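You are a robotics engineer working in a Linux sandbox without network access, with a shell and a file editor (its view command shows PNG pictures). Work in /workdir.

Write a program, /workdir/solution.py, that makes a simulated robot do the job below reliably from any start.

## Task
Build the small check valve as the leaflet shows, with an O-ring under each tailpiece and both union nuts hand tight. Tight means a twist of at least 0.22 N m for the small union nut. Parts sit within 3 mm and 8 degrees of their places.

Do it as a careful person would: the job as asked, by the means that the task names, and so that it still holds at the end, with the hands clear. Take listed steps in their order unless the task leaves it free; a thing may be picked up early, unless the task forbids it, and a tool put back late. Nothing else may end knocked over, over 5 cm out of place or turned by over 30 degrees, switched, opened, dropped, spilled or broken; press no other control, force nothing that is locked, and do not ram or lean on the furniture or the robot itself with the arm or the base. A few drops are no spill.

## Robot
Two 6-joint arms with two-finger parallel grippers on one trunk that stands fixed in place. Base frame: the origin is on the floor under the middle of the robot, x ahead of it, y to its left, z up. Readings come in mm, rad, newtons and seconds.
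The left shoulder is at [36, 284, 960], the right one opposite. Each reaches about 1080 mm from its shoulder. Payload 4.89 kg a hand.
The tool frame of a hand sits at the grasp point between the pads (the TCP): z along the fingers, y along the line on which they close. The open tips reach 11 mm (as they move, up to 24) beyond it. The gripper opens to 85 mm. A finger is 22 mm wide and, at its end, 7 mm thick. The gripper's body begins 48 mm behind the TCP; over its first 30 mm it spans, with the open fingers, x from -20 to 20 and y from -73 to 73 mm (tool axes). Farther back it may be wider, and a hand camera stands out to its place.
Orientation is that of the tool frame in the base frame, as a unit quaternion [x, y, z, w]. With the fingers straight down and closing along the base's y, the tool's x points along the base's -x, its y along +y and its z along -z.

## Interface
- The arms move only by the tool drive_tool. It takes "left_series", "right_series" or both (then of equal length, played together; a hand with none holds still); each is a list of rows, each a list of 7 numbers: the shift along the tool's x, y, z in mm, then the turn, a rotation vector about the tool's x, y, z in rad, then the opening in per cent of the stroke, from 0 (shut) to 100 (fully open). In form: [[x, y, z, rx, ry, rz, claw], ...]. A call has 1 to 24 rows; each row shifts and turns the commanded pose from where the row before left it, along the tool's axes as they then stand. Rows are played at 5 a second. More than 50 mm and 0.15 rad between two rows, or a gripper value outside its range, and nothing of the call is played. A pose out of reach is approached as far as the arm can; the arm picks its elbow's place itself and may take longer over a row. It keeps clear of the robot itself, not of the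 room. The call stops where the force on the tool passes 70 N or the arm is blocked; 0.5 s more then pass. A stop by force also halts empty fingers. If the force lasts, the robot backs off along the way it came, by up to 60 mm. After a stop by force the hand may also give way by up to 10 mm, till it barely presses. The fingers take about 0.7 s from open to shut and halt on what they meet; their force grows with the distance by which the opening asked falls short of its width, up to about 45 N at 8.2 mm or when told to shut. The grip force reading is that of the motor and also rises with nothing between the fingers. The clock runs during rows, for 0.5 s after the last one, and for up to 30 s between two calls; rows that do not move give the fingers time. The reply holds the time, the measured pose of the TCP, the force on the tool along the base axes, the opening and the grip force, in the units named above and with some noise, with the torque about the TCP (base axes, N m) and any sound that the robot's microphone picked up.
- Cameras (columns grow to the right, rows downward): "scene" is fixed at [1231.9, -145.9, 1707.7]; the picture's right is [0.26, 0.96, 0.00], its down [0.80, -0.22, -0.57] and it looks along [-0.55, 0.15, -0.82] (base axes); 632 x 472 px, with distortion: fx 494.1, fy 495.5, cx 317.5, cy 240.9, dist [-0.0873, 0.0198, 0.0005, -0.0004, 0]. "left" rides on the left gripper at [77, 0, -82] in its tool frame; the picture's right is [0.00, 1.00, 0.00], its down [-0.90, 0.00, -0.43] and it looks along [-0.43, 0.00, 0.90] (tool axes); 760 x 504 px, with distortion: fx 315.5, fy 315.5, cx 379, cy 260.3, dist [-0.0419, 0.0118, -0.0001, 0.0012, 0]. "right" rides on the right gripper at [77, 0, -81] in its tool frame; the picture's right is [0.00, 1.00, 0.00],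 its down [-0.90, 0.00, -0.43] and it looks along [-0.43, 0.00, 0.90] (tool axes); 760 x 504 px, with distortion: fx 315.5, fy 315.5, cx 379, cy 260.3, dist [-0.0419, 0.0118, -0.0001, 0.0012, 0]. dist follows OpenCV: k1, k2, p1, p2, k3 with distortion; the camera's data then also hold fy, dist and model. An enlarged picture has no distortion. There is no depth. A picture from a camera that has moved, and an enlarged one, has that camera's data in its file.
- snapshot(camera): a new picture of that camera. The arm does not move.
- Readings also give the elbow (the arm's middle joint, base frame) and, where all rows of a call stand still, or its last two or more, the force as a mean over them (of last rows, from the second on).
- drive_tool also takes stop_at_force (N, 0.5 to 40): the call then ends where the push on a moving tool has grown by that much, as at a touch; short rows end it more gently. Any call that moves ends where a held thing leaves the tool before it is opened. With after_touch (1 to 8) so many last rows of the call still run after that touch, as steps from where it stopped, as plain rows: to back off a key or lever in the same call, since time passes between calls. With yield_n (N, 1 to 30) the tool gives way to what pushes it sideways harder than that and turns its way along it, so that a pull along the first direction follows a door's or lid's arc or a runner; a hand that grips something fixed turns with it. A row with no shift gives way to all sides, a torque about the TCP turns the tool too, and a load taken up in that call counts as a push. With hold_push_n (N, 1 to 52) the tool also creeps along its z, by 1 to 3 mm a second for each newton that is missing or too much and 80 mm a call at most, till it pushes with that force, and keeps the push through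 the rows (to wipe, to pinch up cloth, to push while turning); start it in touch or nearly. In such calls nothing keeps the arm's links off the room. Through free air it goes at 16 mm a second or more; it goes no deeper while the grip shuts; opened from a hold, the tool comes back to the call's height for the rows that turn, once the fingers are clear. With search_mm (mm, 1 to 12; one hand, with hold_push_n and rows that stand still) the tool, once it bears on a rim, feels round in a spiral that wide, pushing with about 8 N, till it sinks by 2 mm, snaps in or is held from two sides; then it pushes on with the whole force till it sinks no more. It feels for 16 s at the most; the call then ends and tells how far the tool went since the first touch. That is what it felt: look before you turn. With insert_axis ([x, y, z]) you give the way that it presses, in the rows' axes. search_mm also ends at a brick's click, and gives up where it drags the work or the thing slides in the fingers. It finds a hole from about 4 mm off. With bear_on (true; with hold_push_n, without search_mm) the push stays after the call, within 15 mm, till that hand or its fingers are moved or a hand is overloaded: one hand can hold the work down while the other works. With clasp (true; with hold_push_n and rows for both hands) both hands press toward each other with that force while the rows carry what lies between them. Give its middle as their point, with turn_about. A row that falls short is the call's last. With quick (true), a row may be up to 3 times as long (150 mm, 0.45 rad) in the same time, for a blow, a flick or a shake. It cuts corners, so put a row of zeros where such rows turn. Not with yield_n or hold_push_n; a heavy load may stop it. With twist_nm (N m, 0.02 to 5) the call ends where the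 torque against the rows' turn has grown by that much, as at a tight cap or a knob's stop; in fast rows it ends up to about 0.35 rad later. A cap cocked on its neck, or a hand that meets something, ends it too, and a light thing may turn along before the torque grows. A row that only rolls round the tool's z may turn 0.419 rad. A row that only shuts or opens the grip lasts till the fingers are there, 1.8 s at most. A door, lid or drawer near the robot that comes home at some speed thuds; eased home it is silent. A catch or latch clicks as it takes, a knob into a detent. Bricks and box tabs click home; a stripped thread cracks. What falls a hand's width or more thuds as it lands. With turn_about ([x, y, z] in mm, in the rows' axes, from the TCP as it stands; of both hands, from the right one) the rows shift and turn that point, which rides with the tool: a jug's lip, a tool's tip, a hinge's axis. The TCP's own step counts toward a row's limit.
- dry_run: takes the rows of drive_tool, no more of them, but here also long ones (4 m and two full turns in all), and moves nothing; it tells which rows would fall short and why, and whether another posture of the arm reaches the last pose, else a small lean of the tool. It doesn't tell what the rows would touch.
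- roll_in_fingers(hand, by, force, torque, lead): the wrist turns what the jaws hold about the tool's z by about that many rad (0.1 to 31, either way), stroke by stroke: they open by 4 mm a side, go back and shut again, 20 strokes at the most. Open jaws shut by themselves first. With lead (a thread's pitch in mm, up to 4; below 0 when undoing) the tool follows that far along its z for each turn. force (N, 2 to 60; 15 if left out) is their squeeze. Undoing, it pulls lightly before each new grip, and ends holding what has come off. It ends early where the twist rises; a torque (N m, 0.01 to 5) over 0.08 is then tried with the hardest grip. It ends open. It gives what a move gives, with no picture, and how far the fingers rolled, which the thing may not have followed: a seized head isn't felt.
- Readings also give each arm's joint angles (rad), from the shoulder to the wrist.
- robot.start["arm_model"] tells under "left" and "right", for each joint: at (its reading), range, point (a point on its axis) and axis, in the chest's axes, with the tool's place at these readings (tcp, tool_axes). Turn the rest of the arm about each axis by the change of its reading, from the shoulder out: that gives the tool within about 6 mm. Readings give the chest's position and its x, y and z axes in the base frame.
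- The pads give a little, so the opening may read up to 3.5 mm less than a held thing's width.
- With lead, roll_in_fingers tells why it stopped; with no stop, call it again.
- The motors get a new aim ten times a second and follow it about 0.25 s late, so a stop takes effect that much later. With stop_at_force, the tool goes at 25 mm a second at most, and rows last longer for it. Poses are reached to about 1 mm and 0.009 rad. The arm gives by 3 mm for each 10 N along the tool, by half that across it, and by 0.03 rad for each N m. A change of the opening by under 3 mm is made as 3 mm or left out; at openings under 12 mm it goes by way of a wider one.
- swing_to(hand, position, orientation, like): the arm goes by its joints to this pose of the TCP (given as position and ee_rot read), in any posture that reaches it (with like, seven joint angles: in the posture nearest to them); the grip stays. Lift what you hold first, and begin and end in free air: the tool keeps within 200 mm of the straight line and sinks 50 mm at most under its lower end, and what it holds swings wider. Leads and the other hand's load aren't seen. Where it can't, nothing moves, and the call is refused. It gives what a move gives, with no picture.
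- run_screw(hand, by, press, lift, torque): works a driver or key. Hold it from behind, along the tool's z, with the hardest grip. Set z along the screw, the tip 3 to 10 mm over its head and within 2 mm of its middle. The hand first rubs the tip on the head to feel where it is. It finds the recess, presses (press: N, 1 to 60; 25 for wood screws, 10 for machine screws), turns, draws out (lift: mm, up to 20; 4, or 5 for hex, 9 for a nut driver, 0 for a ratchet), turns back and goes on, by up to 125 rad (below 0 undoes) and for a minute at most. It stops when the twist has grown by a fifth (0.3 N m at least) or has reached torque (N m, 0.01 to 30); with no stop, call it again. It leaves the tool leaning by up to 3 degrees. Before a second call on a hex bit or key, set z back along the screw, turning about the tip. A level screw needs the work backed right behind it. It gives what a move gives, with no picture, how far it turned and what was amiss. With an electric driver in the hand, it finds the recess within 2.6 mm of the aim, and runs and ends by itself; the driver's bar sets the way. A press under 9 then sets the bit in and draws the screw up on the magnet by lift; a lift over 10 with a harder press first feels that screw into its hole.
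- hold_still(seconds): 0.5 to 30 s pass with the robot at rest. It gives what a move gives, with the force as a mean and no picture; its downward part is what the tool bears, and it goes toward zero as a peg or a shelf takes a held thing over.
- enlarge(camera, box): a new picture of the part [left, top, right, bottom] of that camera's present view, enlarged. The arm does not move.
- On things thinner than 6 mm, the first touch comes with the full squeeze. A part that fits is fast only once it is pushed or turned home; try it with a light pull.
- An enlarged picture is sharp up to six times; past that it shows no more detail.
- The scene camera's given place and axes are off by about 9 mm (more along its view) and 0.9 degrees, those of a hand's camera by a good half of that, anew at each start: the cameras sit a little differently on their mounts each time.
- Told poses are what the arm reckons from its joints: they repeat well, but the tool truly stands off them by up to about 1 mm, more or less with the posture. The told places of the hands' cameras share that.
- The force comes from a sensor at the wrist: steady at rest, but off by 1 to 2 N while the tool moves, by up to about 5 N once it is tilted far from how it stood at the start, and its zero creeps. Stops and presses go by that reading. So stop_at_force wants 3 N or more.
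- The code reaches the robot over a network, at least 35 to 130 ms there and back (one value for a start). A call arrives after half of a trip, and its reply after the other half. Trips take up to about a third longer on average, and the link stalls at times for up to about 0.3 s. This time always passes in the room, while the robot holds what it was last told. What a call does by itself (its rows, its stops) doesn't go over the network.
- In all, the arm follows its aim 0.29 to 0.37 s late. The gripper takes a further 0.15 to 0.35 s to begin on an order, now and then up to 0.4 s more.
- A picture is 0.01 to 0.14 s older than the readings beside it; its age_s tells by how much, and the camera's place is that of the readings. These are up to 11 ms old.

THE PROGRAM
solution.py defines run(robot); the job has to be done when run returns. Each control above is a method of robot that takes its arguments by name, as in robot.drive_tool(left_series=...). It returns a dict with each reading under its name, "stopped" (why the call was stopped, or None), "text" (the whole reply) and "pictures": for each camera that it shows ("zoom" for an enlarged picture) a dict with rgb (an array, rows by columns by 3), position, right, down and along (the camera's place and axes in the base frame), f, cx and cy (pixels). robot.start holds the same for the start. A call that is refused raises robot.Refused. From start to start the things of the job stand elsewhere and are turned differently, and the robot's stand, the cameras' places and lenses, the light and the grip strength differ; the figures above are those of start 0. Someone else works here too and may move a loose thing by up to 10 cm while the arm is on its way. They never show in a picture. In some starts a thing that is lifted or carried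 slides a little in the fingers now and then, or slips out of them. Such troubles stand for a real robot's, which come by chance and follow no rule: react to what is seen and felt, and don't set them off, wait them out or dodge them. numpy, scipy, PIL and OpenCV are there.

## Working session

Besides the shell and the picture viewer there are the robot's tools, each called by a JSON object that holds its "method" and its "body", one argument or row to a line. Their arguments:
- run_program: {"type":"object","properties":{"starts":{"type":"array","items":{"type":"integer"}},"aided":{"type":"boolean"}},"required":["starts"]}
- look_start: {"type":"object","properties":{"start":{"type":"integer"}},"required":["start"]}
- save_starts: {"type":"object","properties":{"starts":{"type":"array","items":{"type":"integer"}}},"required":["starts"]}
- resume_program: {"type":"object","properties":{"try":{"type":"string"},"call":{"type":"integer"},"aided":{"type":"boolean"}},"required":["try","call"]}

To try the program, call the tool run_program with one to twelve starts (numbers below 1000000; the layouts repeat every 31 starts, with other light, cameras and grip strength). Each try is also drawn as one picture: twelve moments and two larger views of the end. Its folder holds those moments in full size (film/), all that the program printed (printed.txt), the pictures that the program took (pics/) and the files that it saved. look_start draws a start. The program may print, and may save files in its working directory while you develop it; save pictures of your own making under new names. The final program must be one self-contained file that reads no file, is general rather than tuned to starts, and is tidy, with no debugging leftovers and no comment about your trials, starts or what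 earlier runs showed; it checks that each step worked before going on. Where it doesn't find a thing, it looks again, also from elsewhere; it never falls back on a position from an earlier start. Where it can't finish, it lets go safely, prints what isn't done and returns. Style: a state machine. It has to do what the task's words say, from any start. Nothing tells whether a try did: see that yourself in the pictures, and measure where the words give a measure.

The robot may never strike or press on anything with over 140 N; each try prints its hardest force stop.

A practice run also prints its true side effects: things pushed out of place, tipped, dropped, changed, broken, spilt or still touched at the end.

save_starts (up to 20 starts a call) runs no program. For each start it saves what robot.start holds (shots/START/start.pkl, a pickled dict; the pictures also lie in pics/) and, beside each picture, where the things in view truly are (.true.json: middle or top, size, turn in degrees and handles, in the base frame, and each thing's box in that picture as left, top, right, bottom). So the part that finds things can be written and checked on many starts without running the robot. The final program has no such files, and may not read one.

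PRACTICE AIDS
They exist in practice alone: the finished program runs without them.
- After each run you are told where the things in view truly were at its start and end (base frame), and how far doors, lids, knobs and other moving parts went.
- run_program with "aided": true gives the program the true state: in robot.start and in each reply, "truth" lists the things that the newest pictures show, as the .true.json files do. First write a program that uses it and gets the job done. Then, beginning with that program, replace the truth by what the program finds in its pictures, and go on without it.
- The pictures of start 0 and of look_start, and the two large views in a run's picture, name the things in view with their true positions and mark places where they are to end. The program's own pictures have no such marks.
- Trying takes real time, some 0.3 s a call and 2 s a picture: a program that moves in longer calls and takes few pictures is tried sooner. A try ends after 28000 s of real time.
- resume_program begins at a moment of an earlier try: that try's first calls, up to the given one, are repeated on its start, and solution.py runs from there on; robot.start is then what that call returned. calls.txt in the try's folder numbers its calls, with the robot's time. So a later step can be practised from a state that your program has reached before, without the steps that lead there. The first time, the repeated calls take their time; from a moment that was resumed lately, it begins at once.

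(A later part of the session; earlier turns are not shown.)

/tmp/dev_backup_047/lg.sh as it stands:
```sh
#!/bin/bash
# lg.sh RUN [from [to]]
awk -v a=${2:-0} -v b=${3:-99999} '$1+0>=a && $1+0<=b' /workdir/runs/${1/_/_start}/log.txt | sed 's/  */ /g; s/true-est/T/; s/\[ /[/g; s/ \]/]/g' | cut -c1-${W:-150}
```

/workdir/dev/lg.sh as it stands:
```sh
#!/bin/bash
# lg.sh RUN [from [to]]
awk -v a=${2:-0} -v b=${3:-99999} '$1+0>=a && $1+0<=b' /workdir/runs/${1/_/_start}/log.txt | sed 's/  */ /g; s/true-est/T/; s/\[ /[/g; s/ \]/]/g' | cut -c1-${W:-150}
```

{"method": "run_program", "body": {
  "starts": [78,79,80,81,82,83,84,85,86,87,88,89],
  "aided": true
}}

```text
start 78: the program ran to its end; ended at 1554 s after 888 calls; force stops 0; side effects: none; picture: runs/048_start78/film.png
truly, at the start (base frame, mm): clear valve body middle [737.0, 250.0, 785.0], turned 176.0 degrees; grey ball cage middle [881.0, -16.0, 795.0], turned -22.0 degrees; orange check ball middle [705.0, 55.0, 783.0], turned -163.0 degrees; thick seat seal middle [795.0, -10.0, 781.0], turned 0.0 degrees; small tailpiece middle [660.0, -40.0, 785.0], turned 13.0 degrees; small tailpiece middle [543.0, 129.0, 783.0], turned -41.0 degrees; white seat carrier middle [722.0, -32.0, 785.0], turned -26.0 degrees; thin o-ring middle [465.0, 85.0, 780.0], turned 0.0 degrees; small union nut middle [870.0, 85.0, 782.0], turned 0.0 degrees; thin o-ring middle [465.0, 0.0, 780.0], turned 0.0 degrees; small union nut middle [1014.0, -5.0, 772.0], turned 14.0 degrees; outlet tailpiece middle [623.0, 241.0, 791.0], turned -114.0 degrees; outlet union nut middle [606.0, 249.0, 791.0], turned 66.0 degrees; clear check valve middle [550.0, 274.0, 791.0], turned 66.0 degrees; inlet union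 nut middle [495.0, 298.0, 791.0], turned -114.0 degrees; inlet tailpiece middle [478.0, 306.0, 791.0], turned 66.0 degrees
truly, at the end (base frame, mm): clear valve body middle [702.0, 40.0, 851.0], turned -177.0 degrees; small tailpiece middle [702.0, 41.0, 916.0], turned -90.0 degrees; small tailpiece middle [702.0, 41.0, 785.0], turned -71.0 degrees; white seat carrier middle [702.0, 40.0, 889.0], turned 53.0 degrees; small union nut middle [702.0, 40.0, 901.0], turned 110.0 degrees; thin o-ring middle [702.0, 41.0, 800.0], turned 155.0 degrees; small union nut middle [702.0, 40.0, 800.0], turned 124.0 degrees; valve leaflet middle [520.0, 510.0, 893.0], turned 0.0 degrees
truly, parts that move: desk sign back leaf turns from -20 (shut) to 0 (open) degrees: 0 at the start, 0 to 0 on the way, 0 at the end
insert: the left arm was stopped: stopped in row 4 (left hand): the held thing left the tool; the commanded pose is now the measured one
nut tight at 0.59 N m
check: the O-ring is not in its place
nut tight at 0.37 N m

start 79: the program ran to its end; ended at 1369 s after 746 calls; force stops 0; side effects: none; picture: runs/048_start79/film.png
truly, at the start (base frame, mm): clear valve body middle [796.0, 81.0, 785.0], turned 117.0 degrees; grey ball cage middle [777.0, -176.0, 795.0], turned -92.0 degrees; orange check ball middle [624.0, -82.0, 783.0], turned 29.0 degrees; thick seat seal middle [696.0, -145.0, 781.0], turned -45.0 degrees; small tailpiece middle [582.0, 104.0, 783.0], turned -45.0 degrees; small tailpiece middle [518.0, 40.0, 783.0], turned -45.0 degrees; white seat carrier middle [655.0, 133.0, 773.0], turned -104.0 degrees; thin o-ring middle [530.0, 156.0, 780.0], turned -45.0 degrees; small union nut middle [740.0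, -77.0, 783.0], turned -134.0 degrees; thin o-ring middle [470.0, 95.0, 780.0], turned -45.0 degrees; small union nut middle [892.0, -259.0, 772.0], turned -134.0 degrees; inlet union nut middle [702.0, 286.0, 791.0], turned -159.0 degrees; inlet tailpiece middle [695.0, 303.0, 791.0], turned 21.0 degrees; clear check valve middle [724.0, 229.0, 791.0], turned 21.0 degrees; outlet union nut middle [746.0, 172.0, 791.0], turned 21.0 degrees; outlet tailpiece middle [753.0, 154.0, 791.0], turned -159.0 degrees
truly, at the end (base frame, mm): clear valve body middle [666.0, -42.0, 851.0], turned -157.0 degrees; small tailpiece middle [666.0, -42.0, 785.0], turned 118.0 degrees; small tailpiece middle [519.0, 40.0, 783.0], turned -45.0 degrees; small union nut middle [666.0, -42.0, 800.0], turned -135.0 degrees; thin o-ring middle [712.0, -94.0, 772.0], turned -32.0 degrees; small union nut middle [892.0, -259.0, 772.0], turned -134.0 degrees
truly, parts that move: desk sign back leaf turns from -20 (shut) to 0 (open) degrees: 0 at the start, 0 to 0 on the way, 0 at the end
nut tight at 0.40 N m
check: the O-ring is not in its place
fetch: the left arm was stopped: stopped in row 3 (left hand): the held thing left the tool; the commanded pose is now the measured one
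fetch: the fingers have not caught the O-ring
survey: the valve's body is not in sight
fetch: the fingers have not caught the O-ring
not done: O-ring, tailpiece, union nut

start 80: the program ran to its end; ended at 1364 s after 782 calls; force stops 0; side effects: none; picture: runs/048_start80/film.png
truly, at the start (base frame, mm): clear valve body middle [677.0, -118.0, 823.0], turned -30.0 degrees; grey ball cage middle [870.0, -75.0, 795.0], turned -26.0 degrees; orange check ball middle [677.0, -2.0, 783.0], turned -9.0 degrees; thick seat seal middle [795.0, -110.0, 781.0], turned 0.0 degrees; small tailpiece middle [538.0, -15.0, 783.0], turned 0.0 degrees; small tailpiece middle [538.0, -105.0, 783.0], turned 0.0 degrees; white seat carrier middle [705.0, 53.0, 773.0], turned -134.0 degrees; thin o-ring middle [465.0, -15.0, 780.0], turned 0.0 degrees; small union nut middle [872.0, -4.0, 782.0], turned -160.0 degrees; thin o-ring middle [465.0, -100.0, 780.0], turned 0.0 degrees; small union nut middle [1003.0, -114.0, 777.0], turned -130.0 degrees; outlet union nut middle [606.0, 149.0, 791.0], turned 66.0 degrees; clear check valve middle [550.0, 174.0, 791.0], turned 66.0 degrees; outlet tailpiece middle [623.0, 141.0, 791.0], turned -114.0 degrees; inlet union nut middle [495.0, 198.0, 791.0], turned -114.0 degrees; inlet tailpiece middle [478.0, 206.0, 791.0], turned 66.0 degrees
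truly, at the end (base frame, mm): clear valve body middle [701.0, -61.0, 851.0], turned 28.0 degrees; small tailpiece middle [701.0, -60.0, 917.0], turned 111.0 degrees; small tailpiece middle [701.0, -61.0, 785.0], turned 54.0 degrees; small union nut middle [701.0, -61.0, 800.0], turned 28.0 degrees; small union nut middle [908.0, -65.0, 782.0], turned 5.0 degrees; valve leaflet middle [544.0, 432.0, 893.0], turned 0.0 degrees
truly, parts that move: desk sign back leaf turns from -20 (shut) to 0 (open) degrees: 0 at the start, 0 to 0 on the way, 0 at the end
nut tight at 0.40 N m
fetch: the right arm was stopped: stopped in row 9 (right hand): the held thing left the tool; the commanded pose is now the measured one
fetch: the right arm was stopped: stopped in row 24 (right hand): the held thing left the tool; the commanded pose is now the measured one
survey: the valve's body is not in sight
survey: the valve's body is not in sight
fetch: the right arm was stopped: stopped in row 6 (right hand): the held thing left the tool; the commanded pose is now the measured one
not done: union nut

start 81: the program ran to its end; ended at 1496 s after 846 calls; force stops 0; side effects: none; picture: runs/048_start81/film.png
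truly, at the start (base frame, mm): clear valve body middle [715.0, 111.0, 785.0], turned -12.0 degrees; grey ball cage middle [743.0, -67.0, 796.0], turned -35.0 degrees; orange check ball middle [643.0, -113.0, 783.0], turned -3.0 degrees; thick seat seal middle [795.0, -110.0, 781.0], turned 0.0 degrees; small tailpiece middle [538.0, -15.0, 783.0], turned 0.0 degrees; small tailpiece middle [719.0, -164.0, 781.0], turned -137.0 degrees; white seat carrier middle [733.0, 30.0, 783.0], turned -131.0 degrees; thin o-ring middle [465.0, -15.0, 780.0], turned 0.0 degrees; small union nut middle [870.0, -15.0, 782.0], turned 0.0 degrees; thin o-ring middle [465.0, -100.0, 780.0], turned 0.0 degrees; small union nut middle [1006.0, -44.0, 777.0], turned -31.0 degrees; valve leaflet middle [517.0, 361.0, 893.0], turned 1.0 degrees; inlet union nut middle [494.0, 198.0, 791.0], turned -114.0 degrees; inlet tailpiece middle [478.0, 206.0, 791.0], turned 66.0 degrees; clear check valve middle [550.0, 174.0, 791.0], turned 66.0 degrees; outlet union nut middle [606.0, 149.0, 791.0], turned 66.0 degrees
truly, at the end (base frame, mm): clear valve body middle [701.0, -60.0, 851.0], turned -80.0 degrees; small tailpiece middle [702.0, -60.0, 917.0], turned -21.0 degrees; small tailpiece middle [702.0, -60.0, 785.0], turned -106.0 degrees; white seat carrier middle [701.0, -60.0, 889.0], turned 152.0 degrees; small union nut middle [701.0, -60.0, 901.0], turned -80.0 degrees; small union nut middle [701.0, -60.0, 800.0], turned -109.0 degrees
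truly, parts that move: desk sign back leaf turns from -20 (shut) to 0 (open) degrees: 0 at the start, 0 to 0 on the way, 0 at the end
fetch: no tailpiece is at [538. -16. 784.]
nut tight at 0.38 N m
fetch: the left arm was stopped: stopped in row 3 (left hand): the held thing left the tool; the commanded pose is now the measured one
nut tight at 0.40 N m

start 82: the program ran to its end; ended at 1365 s after 787 calls; force stops 0; side effects: none; picture: runs/048_start82/film.png
truly, at the start (base frame, mm): clear valve body middle [774.0, -54.0, 823.0], turned -167.0 degrees; grey ball cage middle [933.0, -153.0, 795.0], turned -158.0 degrees; orange check ball middle [730.0, -116.0, 783.0], turned -126.0 degrees; thick seat seal middle [845.0, -160.0, 781.0], turned 0.0 degrees; small tailpiece middle [707.0, -215.0, 780.0], turned -131.0 degrees; small tailpiece middle [583.0, -81.0, 783.0], turned -126.0 degrees; white seat carrier middle [678.0, -58.0, 784.0], turned 96.0 degrees; thin o-ring middle [515.0, -65.0, 780.0], turned 0.0 degrees; small union nut middle [920.0, -65.0, 782.0], turned 0.0 degrees; thin o-ring middle [515.0, -150.0, 780.0], turned 0.0 degrees; small union nut middle [1064.0, -195.0, 772.0], turned 6.0 degrees; inlet union nut middle [545.0, 148.0, 791.0], turned -114.0 degrees; inlet tailpiece middle [528.0, 156.0, 791.0], turned 66.0 degrees; clear check valve middle [600.0, 124.0, 791.0], turned 66.0 degrees; outlet union nut middle [656.0, 99.0, 791.0], turned 66.0 degrees; outlet tailpiece middle [673.0, 91.0, 791.0], turned -114.0 degrees
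truly, at the end (base frame, mm): clear valve body middle [722.0, -90.0, 851.0], turned -170.0 degrees; small tailpiece middle [722.0, -90.0, 785.0], turned -112.0 degrees; small tailpiece middle [723.0, -90.0, 917.0], turned 159.0 degrees; white seat carrier middle [722.0, -90.0, 889.0], turned 0.0 degrees; small union nut middle [722.0, -90.0, 901.0], turned -85.0 degrees; small union nut middle [722.0, -90.0, 800.0], turned 85.0 degrees
truly, parts that move: desk sign back leaf turns from -20 (shut) to 0 (open) degrees: 0 at the start, 0 to 0 on the way, 0 at the end
fetch: the carrier is no longer at [678. -58. 784.]
nut tight at 0.35 N m
nut tight at 0.37 N m

start 83: the program ran to its end; ended at 1401 s after 795 calls; force stops 0; side effects: none; picture: runs/048_start83/film.png
truly, at the start (base frame, mm): clear valve body middle [735.0, -75.0, 823.0], turned 110.0 degrees; grey ball cage middle [874.0, -49.0, 795.0], turned -57.0 degrees; orange check ball middle [807.0, 11.0, 783.0], turned -100.0 degrees; thick seat seal middle [895.0, -110.0, 781.0], turned 0.0 degrees; small tailpiece middle [634.0, 20.0, 783.0], turned 23.0 degrees; small tailpiece middle [880.0, -167.0, 780.0], turned -12.0 degrees; white seat carrier middle [803.0, -60.0, 785.0], turned 173.0 degrees; thin o-ring middle [565.0, -15.0, 780.0], turned 0.0 degrees; small union nut middle [970.0, -15.0, 782.0], turned 0.0 degrees; thin o-ring middle [565.0, -100.0, 780.0], turned 0.0 degrees; small union nut middle [994.0, -110.0, 782.0], turned 146.0 degrees; inlet tailpiece middle [578.0, 206.0, 791.0], turned 66.0 degrees; inlet union nut middle [595.0, 198.0, 791.0], turned -114.0 degrees; valve leaflet middle [618.0, 410.0, 893.0], turned -1.0 degrees; clear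 check valve middle [650.0, 174.0, 791.0], turned 66.0 degrees; outlet union nut middle [706.0, 149.0, 791.0], turned 66.0 degrees
truly, at the end (base frame, mm): clear valve body middle [771.0, -19.0, 851.0], turned 146.0 degrees; small tailpiece middle [771.0, -18.0, 917.0], turned 123.0 degrees; small tailpiece middle [771.0, -18.0, 785.0], turned 136.0 degrees; white seat carrier middle [771.0, -19.0, 889.0], turned 124.0 degrees; small union nut middle [771.0, -19.0, 901.0], turned -150.0 degrees; small union nut middle [771.0, -19.0, 800.0], turned 97.0 degrees; valve leaflet middle [618.0, 410.0, 893.0], turned -1.0 degrees
truly, parts that move: desk sign back leaf turns from -20 (shut) to 0 (open) degrees: 0 at the start, 0 to 0 on the way, 0 at the end
press: the O-ring stands 2.7 mm proud
nut tight at 0.36 N m
nut tight at 0.38 N m

start 84: the program ran to its end; ended at 1221 s after 721 calls; force stops 0; side effects: none; picture: runs/048_start84/film.png
truly, at the start (base frame, mm): clear valve body middle [570.0, 103.0, 823.0], turned -13.0 degrees; grey ball cage middle [763.0, 64.0, 795.0], turned 98.0 degrees; orange check ball middle [644.0, -15.0, 783.0], turned -146.0 degrees; thick seat seal middle [745.0, -10.0, 781.0], turned 0.0 degrees; small tailpiece middle [483.0, 55.0, 783.0], turned 79.0 degrees; small tailpiece middle [545.0, -50.0, 783.0], turned -30.0 degrees; white seat carrier middle [562.0, 34.0, 783.0], turned 21.0 degrees; thin o-ring middle [415.0, 85.0, 780.0], turned 0.0 degrees; small union nut middle [726.0, 142.0, 780.0], turned 5.0 degrees; thin o-ring middle [415.0, 0.0, 780.0], turned 0.0 degrees; small union nut middle [840.0, -72.0, 778.0], turned -87.0 degrees; clear check valve middle [500.0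, 274.0, 791.0], turned 66.0 degrees; outlet union nut middle [556.0, 249.0, 791.0], turned 66.0 degrees; valve leaflet middle [470.0, 508.0, 893.0], turned 2.0 degrees; outlet tailpiece middle [573.0, 241.0, 791.0], turned -114.0 degrees; inlet union nut middle [445.0, 298.0, 791.0], turned -114.0 degrees
truly, at the end (base frame, mm): clear valve body middle [652.0, 40.0, 851.0], turned -6.0 degrees; grey ball cage middle [652.0, 40.0, 846.0], turned 166.0 degrees; orange check ball middle [652.0, 40.0, 857.0], turned -180.0 degrees; thick seat seal middle [652.0, 40.0, 873.0], turned 70.0 degrees; small tailpiece middle [652.0, 41.0, 785.0], turned -142.0 degrees; small tailpiece middle [652.0, 40.0, 917.0], turned -97.0 degrees; white seat carrier middle [652.0, 40.0, 889.0], turned -44.0 degrees; small union nut middle [652.0, 40.0, 901.0], turned -87.0 degrees; thin o-ring middle [652.0, 40.0, 800.0], turned 167.0 degrees; small union nut middle [652.0, 40.0, 800.0], turned 14.0 degrees; valve leaflet middle [470.0, 508.0, 893.0], turned 2.0 degrees
truly, parts that move: desk sign back leaf turns from -20 (shut) to 0 (open) degrees: 0 at the start, 0 to 0 on the way, 0 at the end
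nut tight at 0.55 N m
nut tight at 0.36 N m

start 85: the program ran to its end; ended at 937 s after 511 calls; force stops 0; side effects: none; picture: runs/048_start85/film.png
truly, at the start (base frame, mm): clear valve body middle [618.0, -105.0, 822.0], turned -176.0 degrees; grey ball cage middle [752.0, -85.0, 796.0], turned 0.0 degrees; orange check ball middle [698.0, -165.0, 783.0], turned 97.0 degrees; thick seat seal middle [795.0, -160.0, 781.0], turned 0.0 degrees; small tailpiece middle [532.0, -93.0, 783.0], turned -19.0 degrees; small tailpiece middle [453.0, -6.0, 781.0], turned 173.0 degrees; white seat carrier middle [691.0, -23.0, 784.0], turned 137.0 degrees; thin o-ring middle [465.0, -65.0, 780.0], turned 0.0 degrees; small union nut middle [870.0, -65.0, 782.0], turned 0.0 degrees; thin o-ring middle [465.0, -150.0, 780.0], turned 0.0 degrees; small union nut middle [992.0, -177.0, 779.0], turned -71.0 degrees; clear check valve middle [550.0, 124.0, 791.0], turned 66.0 degrees; inlet union nut middle [495.0, 148.0, 791.0], turned -114.0 degrees; inlet tailpiece middle [478.0, 156.0, 791.0], turned 66.0 degrees; outlet union nut middle [606.0, 99.0, 791.0], turned 66.0 degrees; outlet tailpiece middle [623.0, 91.0, 791.0], turned -114.0 degrees
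truly, at the end (base frame, mm): clear valve body middle [577.0, -88.0, 806.0], turned -128.0 degrees; small tailpiece middle [525.0, -96.0, 783.0], turned -7.0 degrees; small tailpiece middle [515.0, -98.0, 825.0], turned 51.0 degrees; small union nut middle [525.0, -97.0, 823.0], turned 87.0 degrees; small union nut middle [993.0, -177.0, 779.0], turned -70.0 degrees
truly, parts that move: desk sign back leaf turns from -20 (shut) to 0 (open) degrees: 0 at the start, 0 to 0 on the way, 0 at the end
screw: the nut is not between the fingers
survey: the valve's body is not in sight
stand: no body is at [ 918. -227.  785.]
survey: the valve's body is not in sight
survey: the valve's body is not in sight
not done: union nut, O-ring, tailpiece, union nut

start 86: the program ran to its end; ended at 635 s after 316 calls; force stops 0; side effects: none; picture: runs/048_start86/film.png
truly, at the start (base frame, mm): clear valve body middle [714.0, 28.0, 823.0], turned -24.0 degrees; grey ball cage middle [740.0, -97.0, 795.0], turned -39.0 degrees; orange check ball middle [644.0, 66.0, 781.0], turned -28.0 degrees; thick seat seal middle [697.0, -145.0, 781.0], turned -45.0 degrees; small tailpiece middle [605.0, 166.0, 780.0], turned 54.0 degrees; small tailpiece middle [481.0, -8.0, 780.0], turned 177.0 degrees; white seat carrier middle [686.0, 103.0, 773.0], turned 155.0 degrees; thin o-ring middle [530.0, 156.0, 780.0], turned -45.0 degrees; small union nut middle [788.0, -165.0, 782.0], turned 100.0 degrees; thin o-ring middle [470.0, 95.0, 780.0], turned -45.0 degrees; small union nut middle [861.0, -301.0, 772.0], turned -48.0 degrees; inlet tailpiece middle [696.0, 303.0, 791.0], turned 21.0 degrees; inlet union nut middle [702.0, 286.0, 791.0],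 turned -159.0 degrees; clear check valve middle [724.0, 228.0, 791.0], turned 21.0 degrees; outlet union nut middle [746.0, 171.0, 791.0], turned 21.0 degrees; valve leaflet middle [837.0, 384.0, 893.0], turned -47.0 degrees
truly, at the end (base frame, mm): clear valve body middle [645.0, -37.0, 823.0], turned -32.0 degrees; thick seat seal middle [697.0, -145.0, 781.0], turned -45.0 degrees; small tailpiece middle [605.0, 166.0, 780.0], turned 54.0 degrees; small tailpiece middle [481.0, -8.0, 780.0], turned 177.0 degrees; white seat carrier middle [686.0, 103.0, 773.0], turned 155.0 degrees; thin o-ring middle [530.0, 156.0, 780.0], turned -45.0 degrees; small union nut middle [788.0, -165.0, 782.0], turned 100.0 degrees; thin o-ring middle [470.0, 95.0, 780.0], turned -45.0 degrees; small union nut middle [861.0, -301.0, 772.0], turned -48.0 degrees
truly, parts that move: desk sign back leaf turns from -20 (shut) to 0 (open) degrees: 0 at the start, 0 to 0 on the way, 0 at the end
check: the cage is not in its place
fetch: no cage is at [585. -69. 774.]
fetch: no cage is at [683. -69. 784.]
fetch: no cage is at [603. -58. 784.]
fetch: no cage is at [ 632. -116.  784.]
not done: cage, ball, seat seal, carrier, O-ring, tailpiece, union nut, O-ring, tailpiece, union nut

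start 87: the program ran to its end; ended at 1189 s after 626 calls; force stops 2, the hardest at 74 N; side effects: none; picture: runs/048_start87/film.png
truly, at the start (base frame, mm): clear valve body middle [780.0, -3.0, 823.0], turned 167.0 degrees; grey ball cage middle [880.0, 16.0, 795.0], turned 50.0 degrees; orange check ball middle [734.0, -90.0, 781.0], turned -53.0 degrees; thick seat seal middle [895.0, -110.0, 781.0], turned 0.0 degrees; small tailpiece middle [780.0, -167.0, 780.0], turned -31.0 degrees; small tailpiece middle [583.0, -165.0, 780.0], turned 173.0 degrees; white seat carrier middle [703.0, 58.0, 773.0], turned 179.0 degrees; thin o-ring middle [565.0, -15.0, 780.0], turned 0.0 degrees; small union nut middle [970.0, -15.0, 782.0], turned 0.0 degrees; thin o-ring middle [565.0, -100.0, 780.0], turned 0.0 degrees; small union nut middle [1058.0, -174.0, 778.0], turned -172.0 degrees; inlet tailpiece middle [578.0, 206.0, 791.0], turned 66.0 degrees; inlet union nut middle [595.0, 198.0, 791.0], turned -114.0 degrees; clear check valve middle [650.0, 174.0, 791.0], turned 66.0 degrees; outlet union nut middle [706.0, 149.0, 791.0], turned 66.0 degrees; outlet tailpiece middle [723.0, 141.0, 791.0], turned -114.0 degrees
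truly, at the end (base frame, mm): clear valve body middle [808.0, -21.0, 823.0], turned 127.0 degrees; small tailpiece middle [780.0, -167.0, 780.0], turned -31.0 degrees; small tailpiece middle [808.0, -21.0, 889.0], turned 13.0 degrees; white seat carrier middle [808.0, -21.0, 862.0], turned -106.0 degrees; small union nut middle [808.0, -21.0, 884.0], turned 21.0 degrees; thin o-ring middle [565.0, -100.0, 780.0], turned -1.0 degrees; small union nut middle [1058.0, -174.0, 778.0], turned -173.0 degrees; valve leaflet middle [626.0, 412.0, 893.0], turned -1.0 degrees
truly, parts that move: desk sign back leaf turns from -20 (shut) to 0 (open) degrees: 0 at the start, 0 to 0 on the way, 0 at the end
insert: the right arm was stopped: stopped in row 7 (right hand): the held thing left the tool; the commanded pose is now the measured one
insert: no body is at [770. -20. 824.]
insert: no body is at [ 675. -114.  822.]
stand: the fingers have not caught the body
stand: the fingers have not caught the body
stand: the fingers have not caught the body
not done: union nut, O-ring, tailpiece, union nut

start 88: the program ran to its end; ended at 1642 s after 892 calls; force stops 0; side effects: none; picture: runs/048_start88/film.png
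truly, at the start (base frame, mm): clear valve body middle [661.0, 21.0, 795.0], turned 23.0 degrees; grey ball cage middle [844.0, 1.0, 795.0], turned -6.0 degrees; orange check ball middle [606.0, 144.0, 771.0], turned 7.0 degrees; thick seat seal middle [845.0, -60.0, 781.0], turned 0.0 degrees; small tailpiece middle [774.0, -100.0, 784.0], turned -58.0 degrees; small tailpiece middle [575.0, -92.0, 783.0], turned -81.0 degrees; white seat carrier middle [620.0, 10.0, 783.0], turned -104.0 degrees; thin o-ring middle [515.0, 35.0, 780.0], turned 0.0 degrees; small union nut middle [920.0, 35.0, 782.0], turned 0.0 degrees; thin o-ring middle [515.0, -50.0, 780.0], turned 0.0 degrees; small union nut middle [1023.0, -63.0, 782.0], turned 98.0 degrees; inlet tailpiece middle [528.0, 256.0, 791.0], turned 66.0 degrees; inlet union nut middle [545.0, 248.0, 791.0], turned -114.0 degrees; valve leaflet middle [572.0, 435.0, 893.0], turned -1.0 degrees; clear check valve middle [600.0, 224.0, 791.0], turned 66.0 degrees; outlet union nut middle [656.0, 199.0, 791.0], turned 66.0 degrees
truly, at the end (base frame, mm): clear valve body middle [753.0, -10.0, 851.0], turned 93.0 degrees; small tailpiece middle [753.0, -10.0, 785.0], turned 112.0 degrees; small tailpiece middle [753.0, -10.0, 917.0], turned 127.0 degrees; white seat carrier middle [753.0, -10.0, 889.0], turned -72.0 degrees; small union nut middle [753.0, -10.0, 901.0], turned -86.0 degrees; small union nut middle [753.0, -10.0, 800.0], turned -141.0 degrees; valve leaflet middle [572.0, 435.0, 893.0], turned -1.0 degrees
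truly, parts that move: desk sign back leaf turns from -20 (shut) to 0 (open) degrees: 0 at the start, 0 to 0 on the way, 0 at the end
check: the cage is not in its place
nut tight at 0.37 N m
tighten: the nut is not between the fingers
nut tight at 0.78 N m

start 89: the program ran to its end; ended at 1520 s after 849 calls; force stops 0; side effects: none; picture: runs/048_start89/film.png
truly, at the start (base frame, mm): clear valve body middle [716.0, 228.0, 784.0], turned 0.0 degrees; grey ball cage middle [766.0, 74.0, 796.0], turned -55.0 degrees; orange check ball middle [651.0, 7.0, 783.0], turned 54.0 degrees; thick seat seal middle [795.0, -10.0, 781.0], turned 0.0 degrees; small tailpiece middle [523.0, -66.0, 780.0], turned 92.0 degrees; small tailpiece middle [527.0, 83.0, 783.0], turned -150.0 degrees; white seat carrier middle [618.0, 169.0, 775.0], turned 179.0 degrees; thin o-ring middle [465.0, 85.0, 780.0], turned 0.0 degrees; small union nut middle [836.0, 92.0, 782.0], turned -117.0 degrees; thin o-ring middle [465.0, 0.0, 780.0], turned 0.0 degrees; small union nut middle [976.0, 72.0, 782.0], turned 177.0 degrees; valve leaflet middle [528.0, 531.0, 893.0], turned 1.0 degrees; inlet union nut middle [495.0, 298.0, 791.0], turned -114.0 degrees; inlet tailpiece middle [478.0, 306.0, 791.0], turned 66.0 degrees; clear check valve middle [550.0, 274.0, 791.0], turned 66.0 degrees; outlet union nut middle [606.0, 249.0, 791.0], turned 66.0 degrees
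truly, at the end (base frame, mm): clear valve body middle [701.0, 40.0, 851.0], turned -94.0 degrees; small tailpiece middle [701.0, 40.0, 917.0], turned -27.0 degrees; small tailpiece middle [701.0, 40.0, 785.0], turned -139.0 degrees; white seat carrier middle [701.0, 40.0, 889.0], turned 124.0 degrees; small union nut middle [701.0, 40.0, 901.0], turned 123.0 degrees; small union nut middle [701.0, 40.0, 800.0], turned 86.0 degrees; valve leaflet middle [528.0, 531.0, 893.0], turned 1.0 degrees
truly, parts that move: desk sign back leaf turns from -20 (shut) to 0 (open) degrees: 0 at the start, 0 to 0 on the way, 0 at the end
fetch: the left hand cannot get at the carrier
nut tight at 0.35 N m
nut tight at 0.38 N m
```

```bash
cd /workdir; W=170 dev/lg.sh 048_86 60 190 | cut -c1-170 | head -70
```

```text
60 102s survey n nut [789 -164 783] t0 | n nut [863 -301 772] t0 | ball [644 67 782] t0 | seal [697 -144 782] t0 | cage [741 -97 796] t0 | piece [605 166 780] t22 | -ring
60 102s == STAND cage
67 136s measure INLET_UP [20, 21] 0.40 [710.1 26.1 771.4] d [-2.6 -1.7 0.6] [4. 3.4] T [0.3 -1.2 -0.2] t4
70 138s circles 10.5 [22] 0.53 [716.1 35.3 874.8] d [-1.2 3.]
70 138s circles 15.67 [22] 1.37 [716.8 31.8 875.] d [-0.5 -0.5]
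70 138s grasp right cost -2 lean 0 tilt 5 0.3s
73 143s pick INLET_UP 23 0.51 d(tool) [1. -0.3 -0.9] [0.3 0.8] w 64.4 T [0.7 -0.3 -1.2] t4
75 147s feel pick False short [0.1 0.5 0.1] at [715.7 31.3 850.1] w 64.4
80 158s feel put_down True short [0.2 -0.4 8.5] at [643.7 -35.7 851.3] w 48.8
82 161s == STAND cage
89 172s measure INLET_UP [24, 25] 0.26 [644.9 -31. 783.7] d [1.2 1.2 11.5] [0. -4.] T [0.1 -2.3 -12.6] t0
92 175s circles 10.5 [26] 0.45 [643. -38.6 887.5] d [-1.9 -0.2]
92 175s circles 15.67 [26] 0.62 [644.7 -35.8 887.7] d [-0.2 2.5]
92 175s == FETCH cage
99 185s measure CAGE [27, 28] 0.87 [740.5 -95.8 770.5] d [-0.7 1.6 -0.1] [-0.2 0.] T [-0.5 -1.2 -0.5] t0
102 188s circles 10.45 [29] 0.70 [739.3 -96.9 820.5] d [-1.1 -1.2]
102 188s circles 12.05 [29] 2.24 [740.7 -96. 820.5] d [0.3 -0.2]
102 188s grasp right cost -2 lean 0 tilt 0 0.2s
105 192s pick CAGE 30 0.87 d(tool) [-0.1 -0.2 0.] [-0.1 0.2] w 42.5 T [-0.6 -1.1 -0.4] t0
107 196s feel pick False short [0.4 -0. 0.2] at [740.8 -95.8 832.1] w 42.5
110 199s sight CAGE 31 0.83 d(tool) [0.1 0. 0.1] [0.1 -0.3] w 27.8 T [-0.2 -0.9 -0.1] t0
110 199s == INSERT cage
116 209s circles 15.67 [32, 33] 0.96 [645. -36.4 876.] d [0.1 -1.8]
118 211s sight CAGE 34 0.83 d(tool) [0.1 -0.1 -0.] [0.1 -0.4] w 27.8 T [0.1 -1.8 -0.6] t0
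121 220s feel insert False short [0.2 0.3 -1.1] at [645.1 -35.7 901.2] w 27.8
123 223s == CHECK cage
129 231s circles 15.67 [35, 36] 1.00 [644.7 -36. 876.] d [-0.4 0.5]
129 231s measure CAGE [35, 36] 0.82 [645.1 -36.3 794.1] d [0.4 -0.3 0.1] [-0.1 0.] T [-0.1 -0.7 -1.1] t0
129 231s measure CAGE [35, 36] 0.82 [645.1 -36.3 794.1] d [0.4 -0.3 -7.9] [-0.1 0.] T [-0.1 -0.7 -1.1] t0
129 231s measure CAGE [35, 36] 0.82 [645.1 -36.3 794.1] d [0.4 -0.3 -15.9] [-0.1 0.] T [-0.1 -0.7 -1.1] t0
129 231s measure CAGE [35, 36] 0.47 [638.3 -37.5 803.2] d [-8.1 -0.2 7.6] [15.3 3.1] T [0.1 -0.8 -9.3] t0
129 231s measure CAGE [35, 36] 0.50 [640.1 -40.2 798.] d [-5.7 -6.3 2.6] [10.9 8.8] T [0.1 -0.6 -4.3] t0
129 231s measure CAGE [35, 36] 0.47 [645.1 -44.5 802.9] d [0.8 -8.9 7.] [0.9 18.2] T [-0.5 -0.4 -8.6] t0
129 231s measure CAGE [35, 36] 0.52 [650. -40.4 798.9] d [6. -5.9 3.3] [-12.1 10.] T [0.3 -1. -5.] t0
129 231s measure CAGE [35, 36] 0.51 [650. -34.5 806.7] d [6.7 1.3 11.] [-16.1 -0.3] T [2. -2.3 -12.7] t0
129 231s measure CAGE [35, 36] 0.46 [650. -31.5 802.1] d [6.4 5. 6.4] [-11.2 -12.3] T [-0.1 -0.1 -8.1] t0
129 231s measure CAGE [35, 36] 0.55 [644.9 -30.1 801.6] d [0.4 7.5 6.] [0.5 -15.3] T [-0.1 -0.2 -7.6] t0
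129 231s measure CAGE [35, 36] 0.54 [640.3 -31.3 799.7] d [-5.8 5.5 4.1] [10.4 -11.9] T [0.2 -0.6 -5.7] t0
129 231s PRINT check: the cage is not in its place
129 231s SETBACK
129 231s == RECOVER cage
132 239s == SURVEY cage
154 279s survey n nut [791 -165 783] t0 | n nut [863 -300 772] t0 | ball [643 66 782] t0 | seal [697 -144 782] t0 | -ring [530 156 780] t0 | piece [605 168 780] t22 | pie
154 279s == STAND cage
154 279s == CHECK cage
160 309s circles 15.67 [43, 44] 0.97 [644.6 -36.1 876.] d [-0.2 1.]
160 309s measure CAGE [43, 44] 0.82 [645.1 -36.3 794.6] d [0.4 -0.3 0.7] [-0.2 -0.] T [-0. -0.6 -1.6] t0
160 309s measure CAGE [43, 44] 0.82 [645.1 -36.3 794.7] d [0.4 -0.3 -7.3] [-0.2 -0.] T [-0. -0.6 -1.7] t0
160 309s measure CAGE [43, 44] 0.82 [645.1 -36.4 794.7] d [0.4 -0.3 -15.3] [-0.3 -0.] T [-0. -0.6 -1.7] t0
160 309s measure CAGE [43, 44] 0.47 [638.3 -37.9 803.7] d [-8. -0.2 8.1] [15.3 3.8] T [0. -0.7 -9.7] t0
160 309s measure CAGE [43, 44] 0.49 [640. -40.6 799.] d [-5.6 -6.3 3.6] [11.1 9.4] T [0.1 -0.5 -5.2] t0
160 309s measure CAGE [43, 44] 0.46 [645. -44.4 803.2] d [0.5 -8.7 7.3] [0.2 18.2] T [-0.1 -0.5 -9.] t0
160 309s measure CAGE [43, 44] 0.48 [649.9 -41.6 801.3] d [5.7 -6.1 5.5] [-12.5 12.3] T [0.6 -0.7 -7.1] t0
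160 309s measure CAGE [43, 44] 0.48 [649.7 -34.8 807.3] d [6.6 1.4 11.6] [-15.8 0.3] T [2.2 -2.3 -13.3] t0
160 309s measure CAGE [43, 44] 0.46 [650. -31.6 801.5] d [6.2 5.1 5.8] [-11.8 -11.9] T [0.1 -0.2 -7.4] t0
160 309s measure CAGE [43, 44] 0.53 [645. -30. 802.3] d [0.5 7.7 6.7] [0.2 -15.3] T [-0.1 -0.3 -8.4] t0
160 309s measure CAGE [43, 44] 0.52 [640.4 -31. 799.6] d [-5.8 5.5 3.9] [10. -12.6] T [0.3 -0.5 -5.6] t0
160 309s == FETCH cage
167 323s measure CAGE [45, 46] 0.25 [562. -80.8 768.3] d [-6. 6. -3.8] [0.7 0.71 0.08] T [65.5 26. 47.8] t0
167 323s PRINT fetch: no cage is at [585. -69. 774.]
167 323s SETBACK
167 323s == RECOVER cage
171 333s == SURVEY cage
```

```bash
cd /workdir; W=170 dev/lg.sh 048_85 | awk '/== FETCH tail/{p=1} p' | grep -v " ring " | head -60
```

```text
303 472s == FETCH tailpiece
310 484s measure TAILPIECE [75, 76] 0.83 [453.3 -11.2 767.9] d [0.9 -1.9 0.5] [0.3 23.7] T [-0.3 -0.4 0.8] t24
310 484s measure TAILPIECE [75, 76] 0.43 [452.5 -8.2 764.3] d [0.7 -3.4 -2.] [2.4 4.7] T [-0.1 1.1 3.3] t24
310 484s measure TAILPIECE [75, 76] 0.42 [449.2 1.1 792.8] d [-3.6 0. 0.9] [0.04 -0.49 -0.87] T [3.3 -0.4 -0.1] t24
310 484s grasp right cost -1 lean 0 tilt 24 0.3s
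313 488s pick TAILPIECE 77 0.75 d(tool) [0.3 0.1 -0.9] [-0.4 0.3] w 52.0 T [-0.2 -0.5 -0.2] t24
315 491s feel pick False short [0.4 -0. -0.] at [453.8 2.4 797.8] w 52.0
318 494s sight TAILPIECE 78 0.71 d(tool) [0.3 -0.4 -0.5] [-0.2 0.1] w 34.0 T [-0.6 0.1 -0.2] t24
318 494s == INSERT tailpiece
324 506s circles 15.67 [79, 80] 0.92 [668.9 -98.2 875.6] d [-0. 0.8]
326 507s sight TAILPIECE 81 0.69 d(tool) [-0.1 -0. 0.3] [-0.3 0.2] w 34.0 T [0.6 0.6 -0.1] t0
328 511s feel insert True short [0.1 -0.4 2.7] at [669.2 -98.5 908.2] w 34.0
330 513s == CHECK tailpiece
336 521s measure TAILPIECE [82, 83] 0.75 [668.8 -98.9 875.2] d [-0. -0.6 -0.5] [0.4 0.6] T [0.1 0.7 0.3] t0
336 521s == FETCH union nut
343 533s measure NUT [84, 85] 0.88 [870.4 -64.9 769.7] d [-0.3 2.3 -0.5] [-0.4 -0.2] T [-0.3 -0.1 0.3] t0
343 533s measure NUT [84, 85] 0.36 [869.3 -64.8 794.4] d [-0.8 0.9 0.7] [0.02 0.07 -1.] T [0.5 -1. -0.4] t0
343 533s grasp right cost -1 lean 0 tilt 0 0.3s
346 539s pick NUT 86 0.93 d(tool) [0. -0.1 -0.3] [0. -0.3] w 64.1 T [-0.4 -0. -0.] t0
348 542s feel pick False short [0.6 -0.1 -0.6] at [870.8 -65. 794.4] w 64.1
351 546s sight NUT 87 0.88 d(tool) [0.2 -0.6 0.2] [-0. -0.4] w 52.0 T [-0.3 0. 0.3] t0
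351 546s == INSERT union nut
357 558s measure TAILPIECE [88, 89] 0.65 [669.2 -98.5 875.2] d [0.2 0.4 0.1] [-0.8 0.3] T [0. 0.4 0.3] t0
359 559s sight NUT 90 0.85 d(tool) [-0. -0. 0.] [0.1 -0.3] w 52.0 T [-0.3 0.3 0.6] t0
363 569s feel insert True short [-0.2 -0.2 3.5] at [669.4 -98.7 897.1] w 52.0
365 572s == CHECK union nut
371 579s measure NUT [91, 92] 0.76 [668.8 -98.8 872.2] d [-0.4 -0.3 0.2] [0.1 0.2] T [0.2 -0.2 -0.2] t0
371 579s == SCREW union nut
378 597s sight NUT 93 0.63 d(tool) [0.1 -0.1 -0.7] [-0.1 0.3] w 64.4 T [0.1 -0.2 -0.9] t0
390 616s sight NUT 94 0.45 d(tool) [1.3 -0.9 -1.5] [-1.7 -1.2] w 64.4 T [-0.5 0.3 -1.7] t0
390 616s sight NUT 94 0.49 d(tool) [3.2 -0.6 -5.7] [0.4 0.1] w 64.4 T [-1.5 1.9 -5.9] t0
390 616s sight NUT 94 0.50 d(tool) [1. -0.8 -0.2] [-10. -1.8] w 64.4 T [-0.1 0.1 -0.4] t0
390 616s sight NUT 94 0.51 d(tool) [1.7 -1.2 -8.1] [11. -1.2] w 64.4 T [-1. 0.5 -8.3] t0
399 631s sight NUT 95 0.34 d(tool) [4.5 -5.8 3.4] [-0.5 0.2] w 63.5 T [-152.7 1.1 -53.9] t72
399 631s sight NUT 95 0.38 d(tool) [0.6 10.6 0.8] [1. 0.8] w 63.5 T [-137.5 8.5 -56.5] t72
399 631s sight NUT 95 0.37 d(tool) [2.3 9.2 -8.3] [-13.1 -0.4] w 63.5 T [-139. 7.6 -65.7] t72
399 631s sight NUT 95 0.34 d(tool) [0.6 10.2 -7.6] [12.3 -2.6] w 63.5 T [-137.2 7. -64.8] t72
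399 631s PRINT screw: the nut is not between the fingers
399 631s SETBACK
399 631s == RECOVER union nut
403 641s == SURVEY union nut
426 678s survey n nut [992 -178 780] t22 | -ring [465 -64 780] t0 | piece [469 -221 780] t90 | n nut [640 87 785] t90
426 678s PRINT survey: the valve's body is not in sight
426 678s SETBACK
426 678s == RECOVER union nut
429 716s == SURVEY union nut
450 747s survey n nut [992 -177 780] t22 | -ring [464 -64 780] t0 | piece [874 138 780] t90 | n nut [483 120 785] t90 | body [918 -227 785] t90
450 747s == STAND union nut
457 787s measure FIG [108, 109] 0.20 [870. -231.7 756.] d [3.9 -4.9 -22.8] [1. 0. 0.09] T [-344.8 143.6 45.2] t72
457 787s measure FIG [108, 109] 0.18 [1002.5 -233.2 768.] d [1.9 -2.2 0.8] [-1. -0.01 -0.08] T [-373.6 145.7 42.1] t72
457 787s PRINT stand: no body is at [918. -227. 785.]
457 787s SETBACK
457 787s == RECOVER union nut
460 795s == SURVEY union nut
481 828s survey n nut [992 -178 780] t21 | -ring [465 -64 780] t0 | n nut [789 -220 785] t90 | piece [513 -220 780] t90
481 828s PRINT survey: the valve's body is not in sight
481 828s SETBACK
481 828s == RECOVER union nut
485 864s == SURVEY union nut
508 900s survey n nut [993 -177 780] t21 | -ring [465 -64 780] t0 | piece [464 -220 780] t90 | n nut [486 119 785] t90
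```

```bash
cd /workdir; ls; ls dev; wc -l dev/p*.py; cat dev/mk.sh; cat dev/lg.sh
```

```text
dev
pics
runs
shots
solution.py
start0
base.py
cal0.py
data.py
e1.py
e10.py
e11.py
e12.py
e13.py
e14.py
e15.py
e16.py
e17.py
e18.py
e19.py
e2.py
e20.py
e21.py
e22.py
e3.py
e4.py
e5.py
e6.py
e7.py
e8.py
e9.py
ed.py
fit0.py
layouts.py
lg.sh
lib.py
meas1.py
meas2.py
meas3.py
meas4.py
mk.sh
mont.py
mv.sh
p1_geom.py
p2_vision.py
p3_arm.py
p4_bench.py
p5_survey.py
p6_parts.py
p7_hands.py
p8_job.py
ring_stat.py
show.py
t1.py
t10.py
t11.py
t12.py
t13.py
t14.py
t15.py
t2.py
t3.py
t4.py
t5.py
t6.py
t7.py
t8.py
t9.py
t_kin.py
tw.py
why.py
x_off.py
x_ring.py
x_ring2.py
xlib.py
xlib_old.py
   157 dev/p1_geom.py
   331 dev/p2_vision.py
   185 dev/p3_arm.py
   225 dev/p4_bench.py
   187 dev/p5_survey.py
   162 dev/p6_parts.py
   394 dev/p7_hands.py
   452 dev/p8_job.py
  2093 total
#!/bin/bash
# mk.sh [resume.pkl ...]: development build; mk.sh final: the final program
cd /workdir; cat dev/p[0-9]_*.py > solution.py
if [ "$1" != final ]; then cat dev/xlib.py >> solution.py; [ -n "$1" ] && echo "RESUME=['/workdir/'+p for p in '$*'.split()]" >> solution.py; fi
python3 -c "exec(open('solution.py').read())"; python3 -m pyflakes solution.py 2>/dev/null | head
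#!/bin/bash
# lg.sh RUN [from [to]]
awk -v a=${2:-0} -v b=${3:-99999} '$1+0>=a && $1+0<=b' /workdir/runs/${1/_/_start}/log.txt | sed 's/  */ /g; s/true-est/T/; s/\[ /[/g; s/ \]/]/g' | cut -c1-${W:-150}
```

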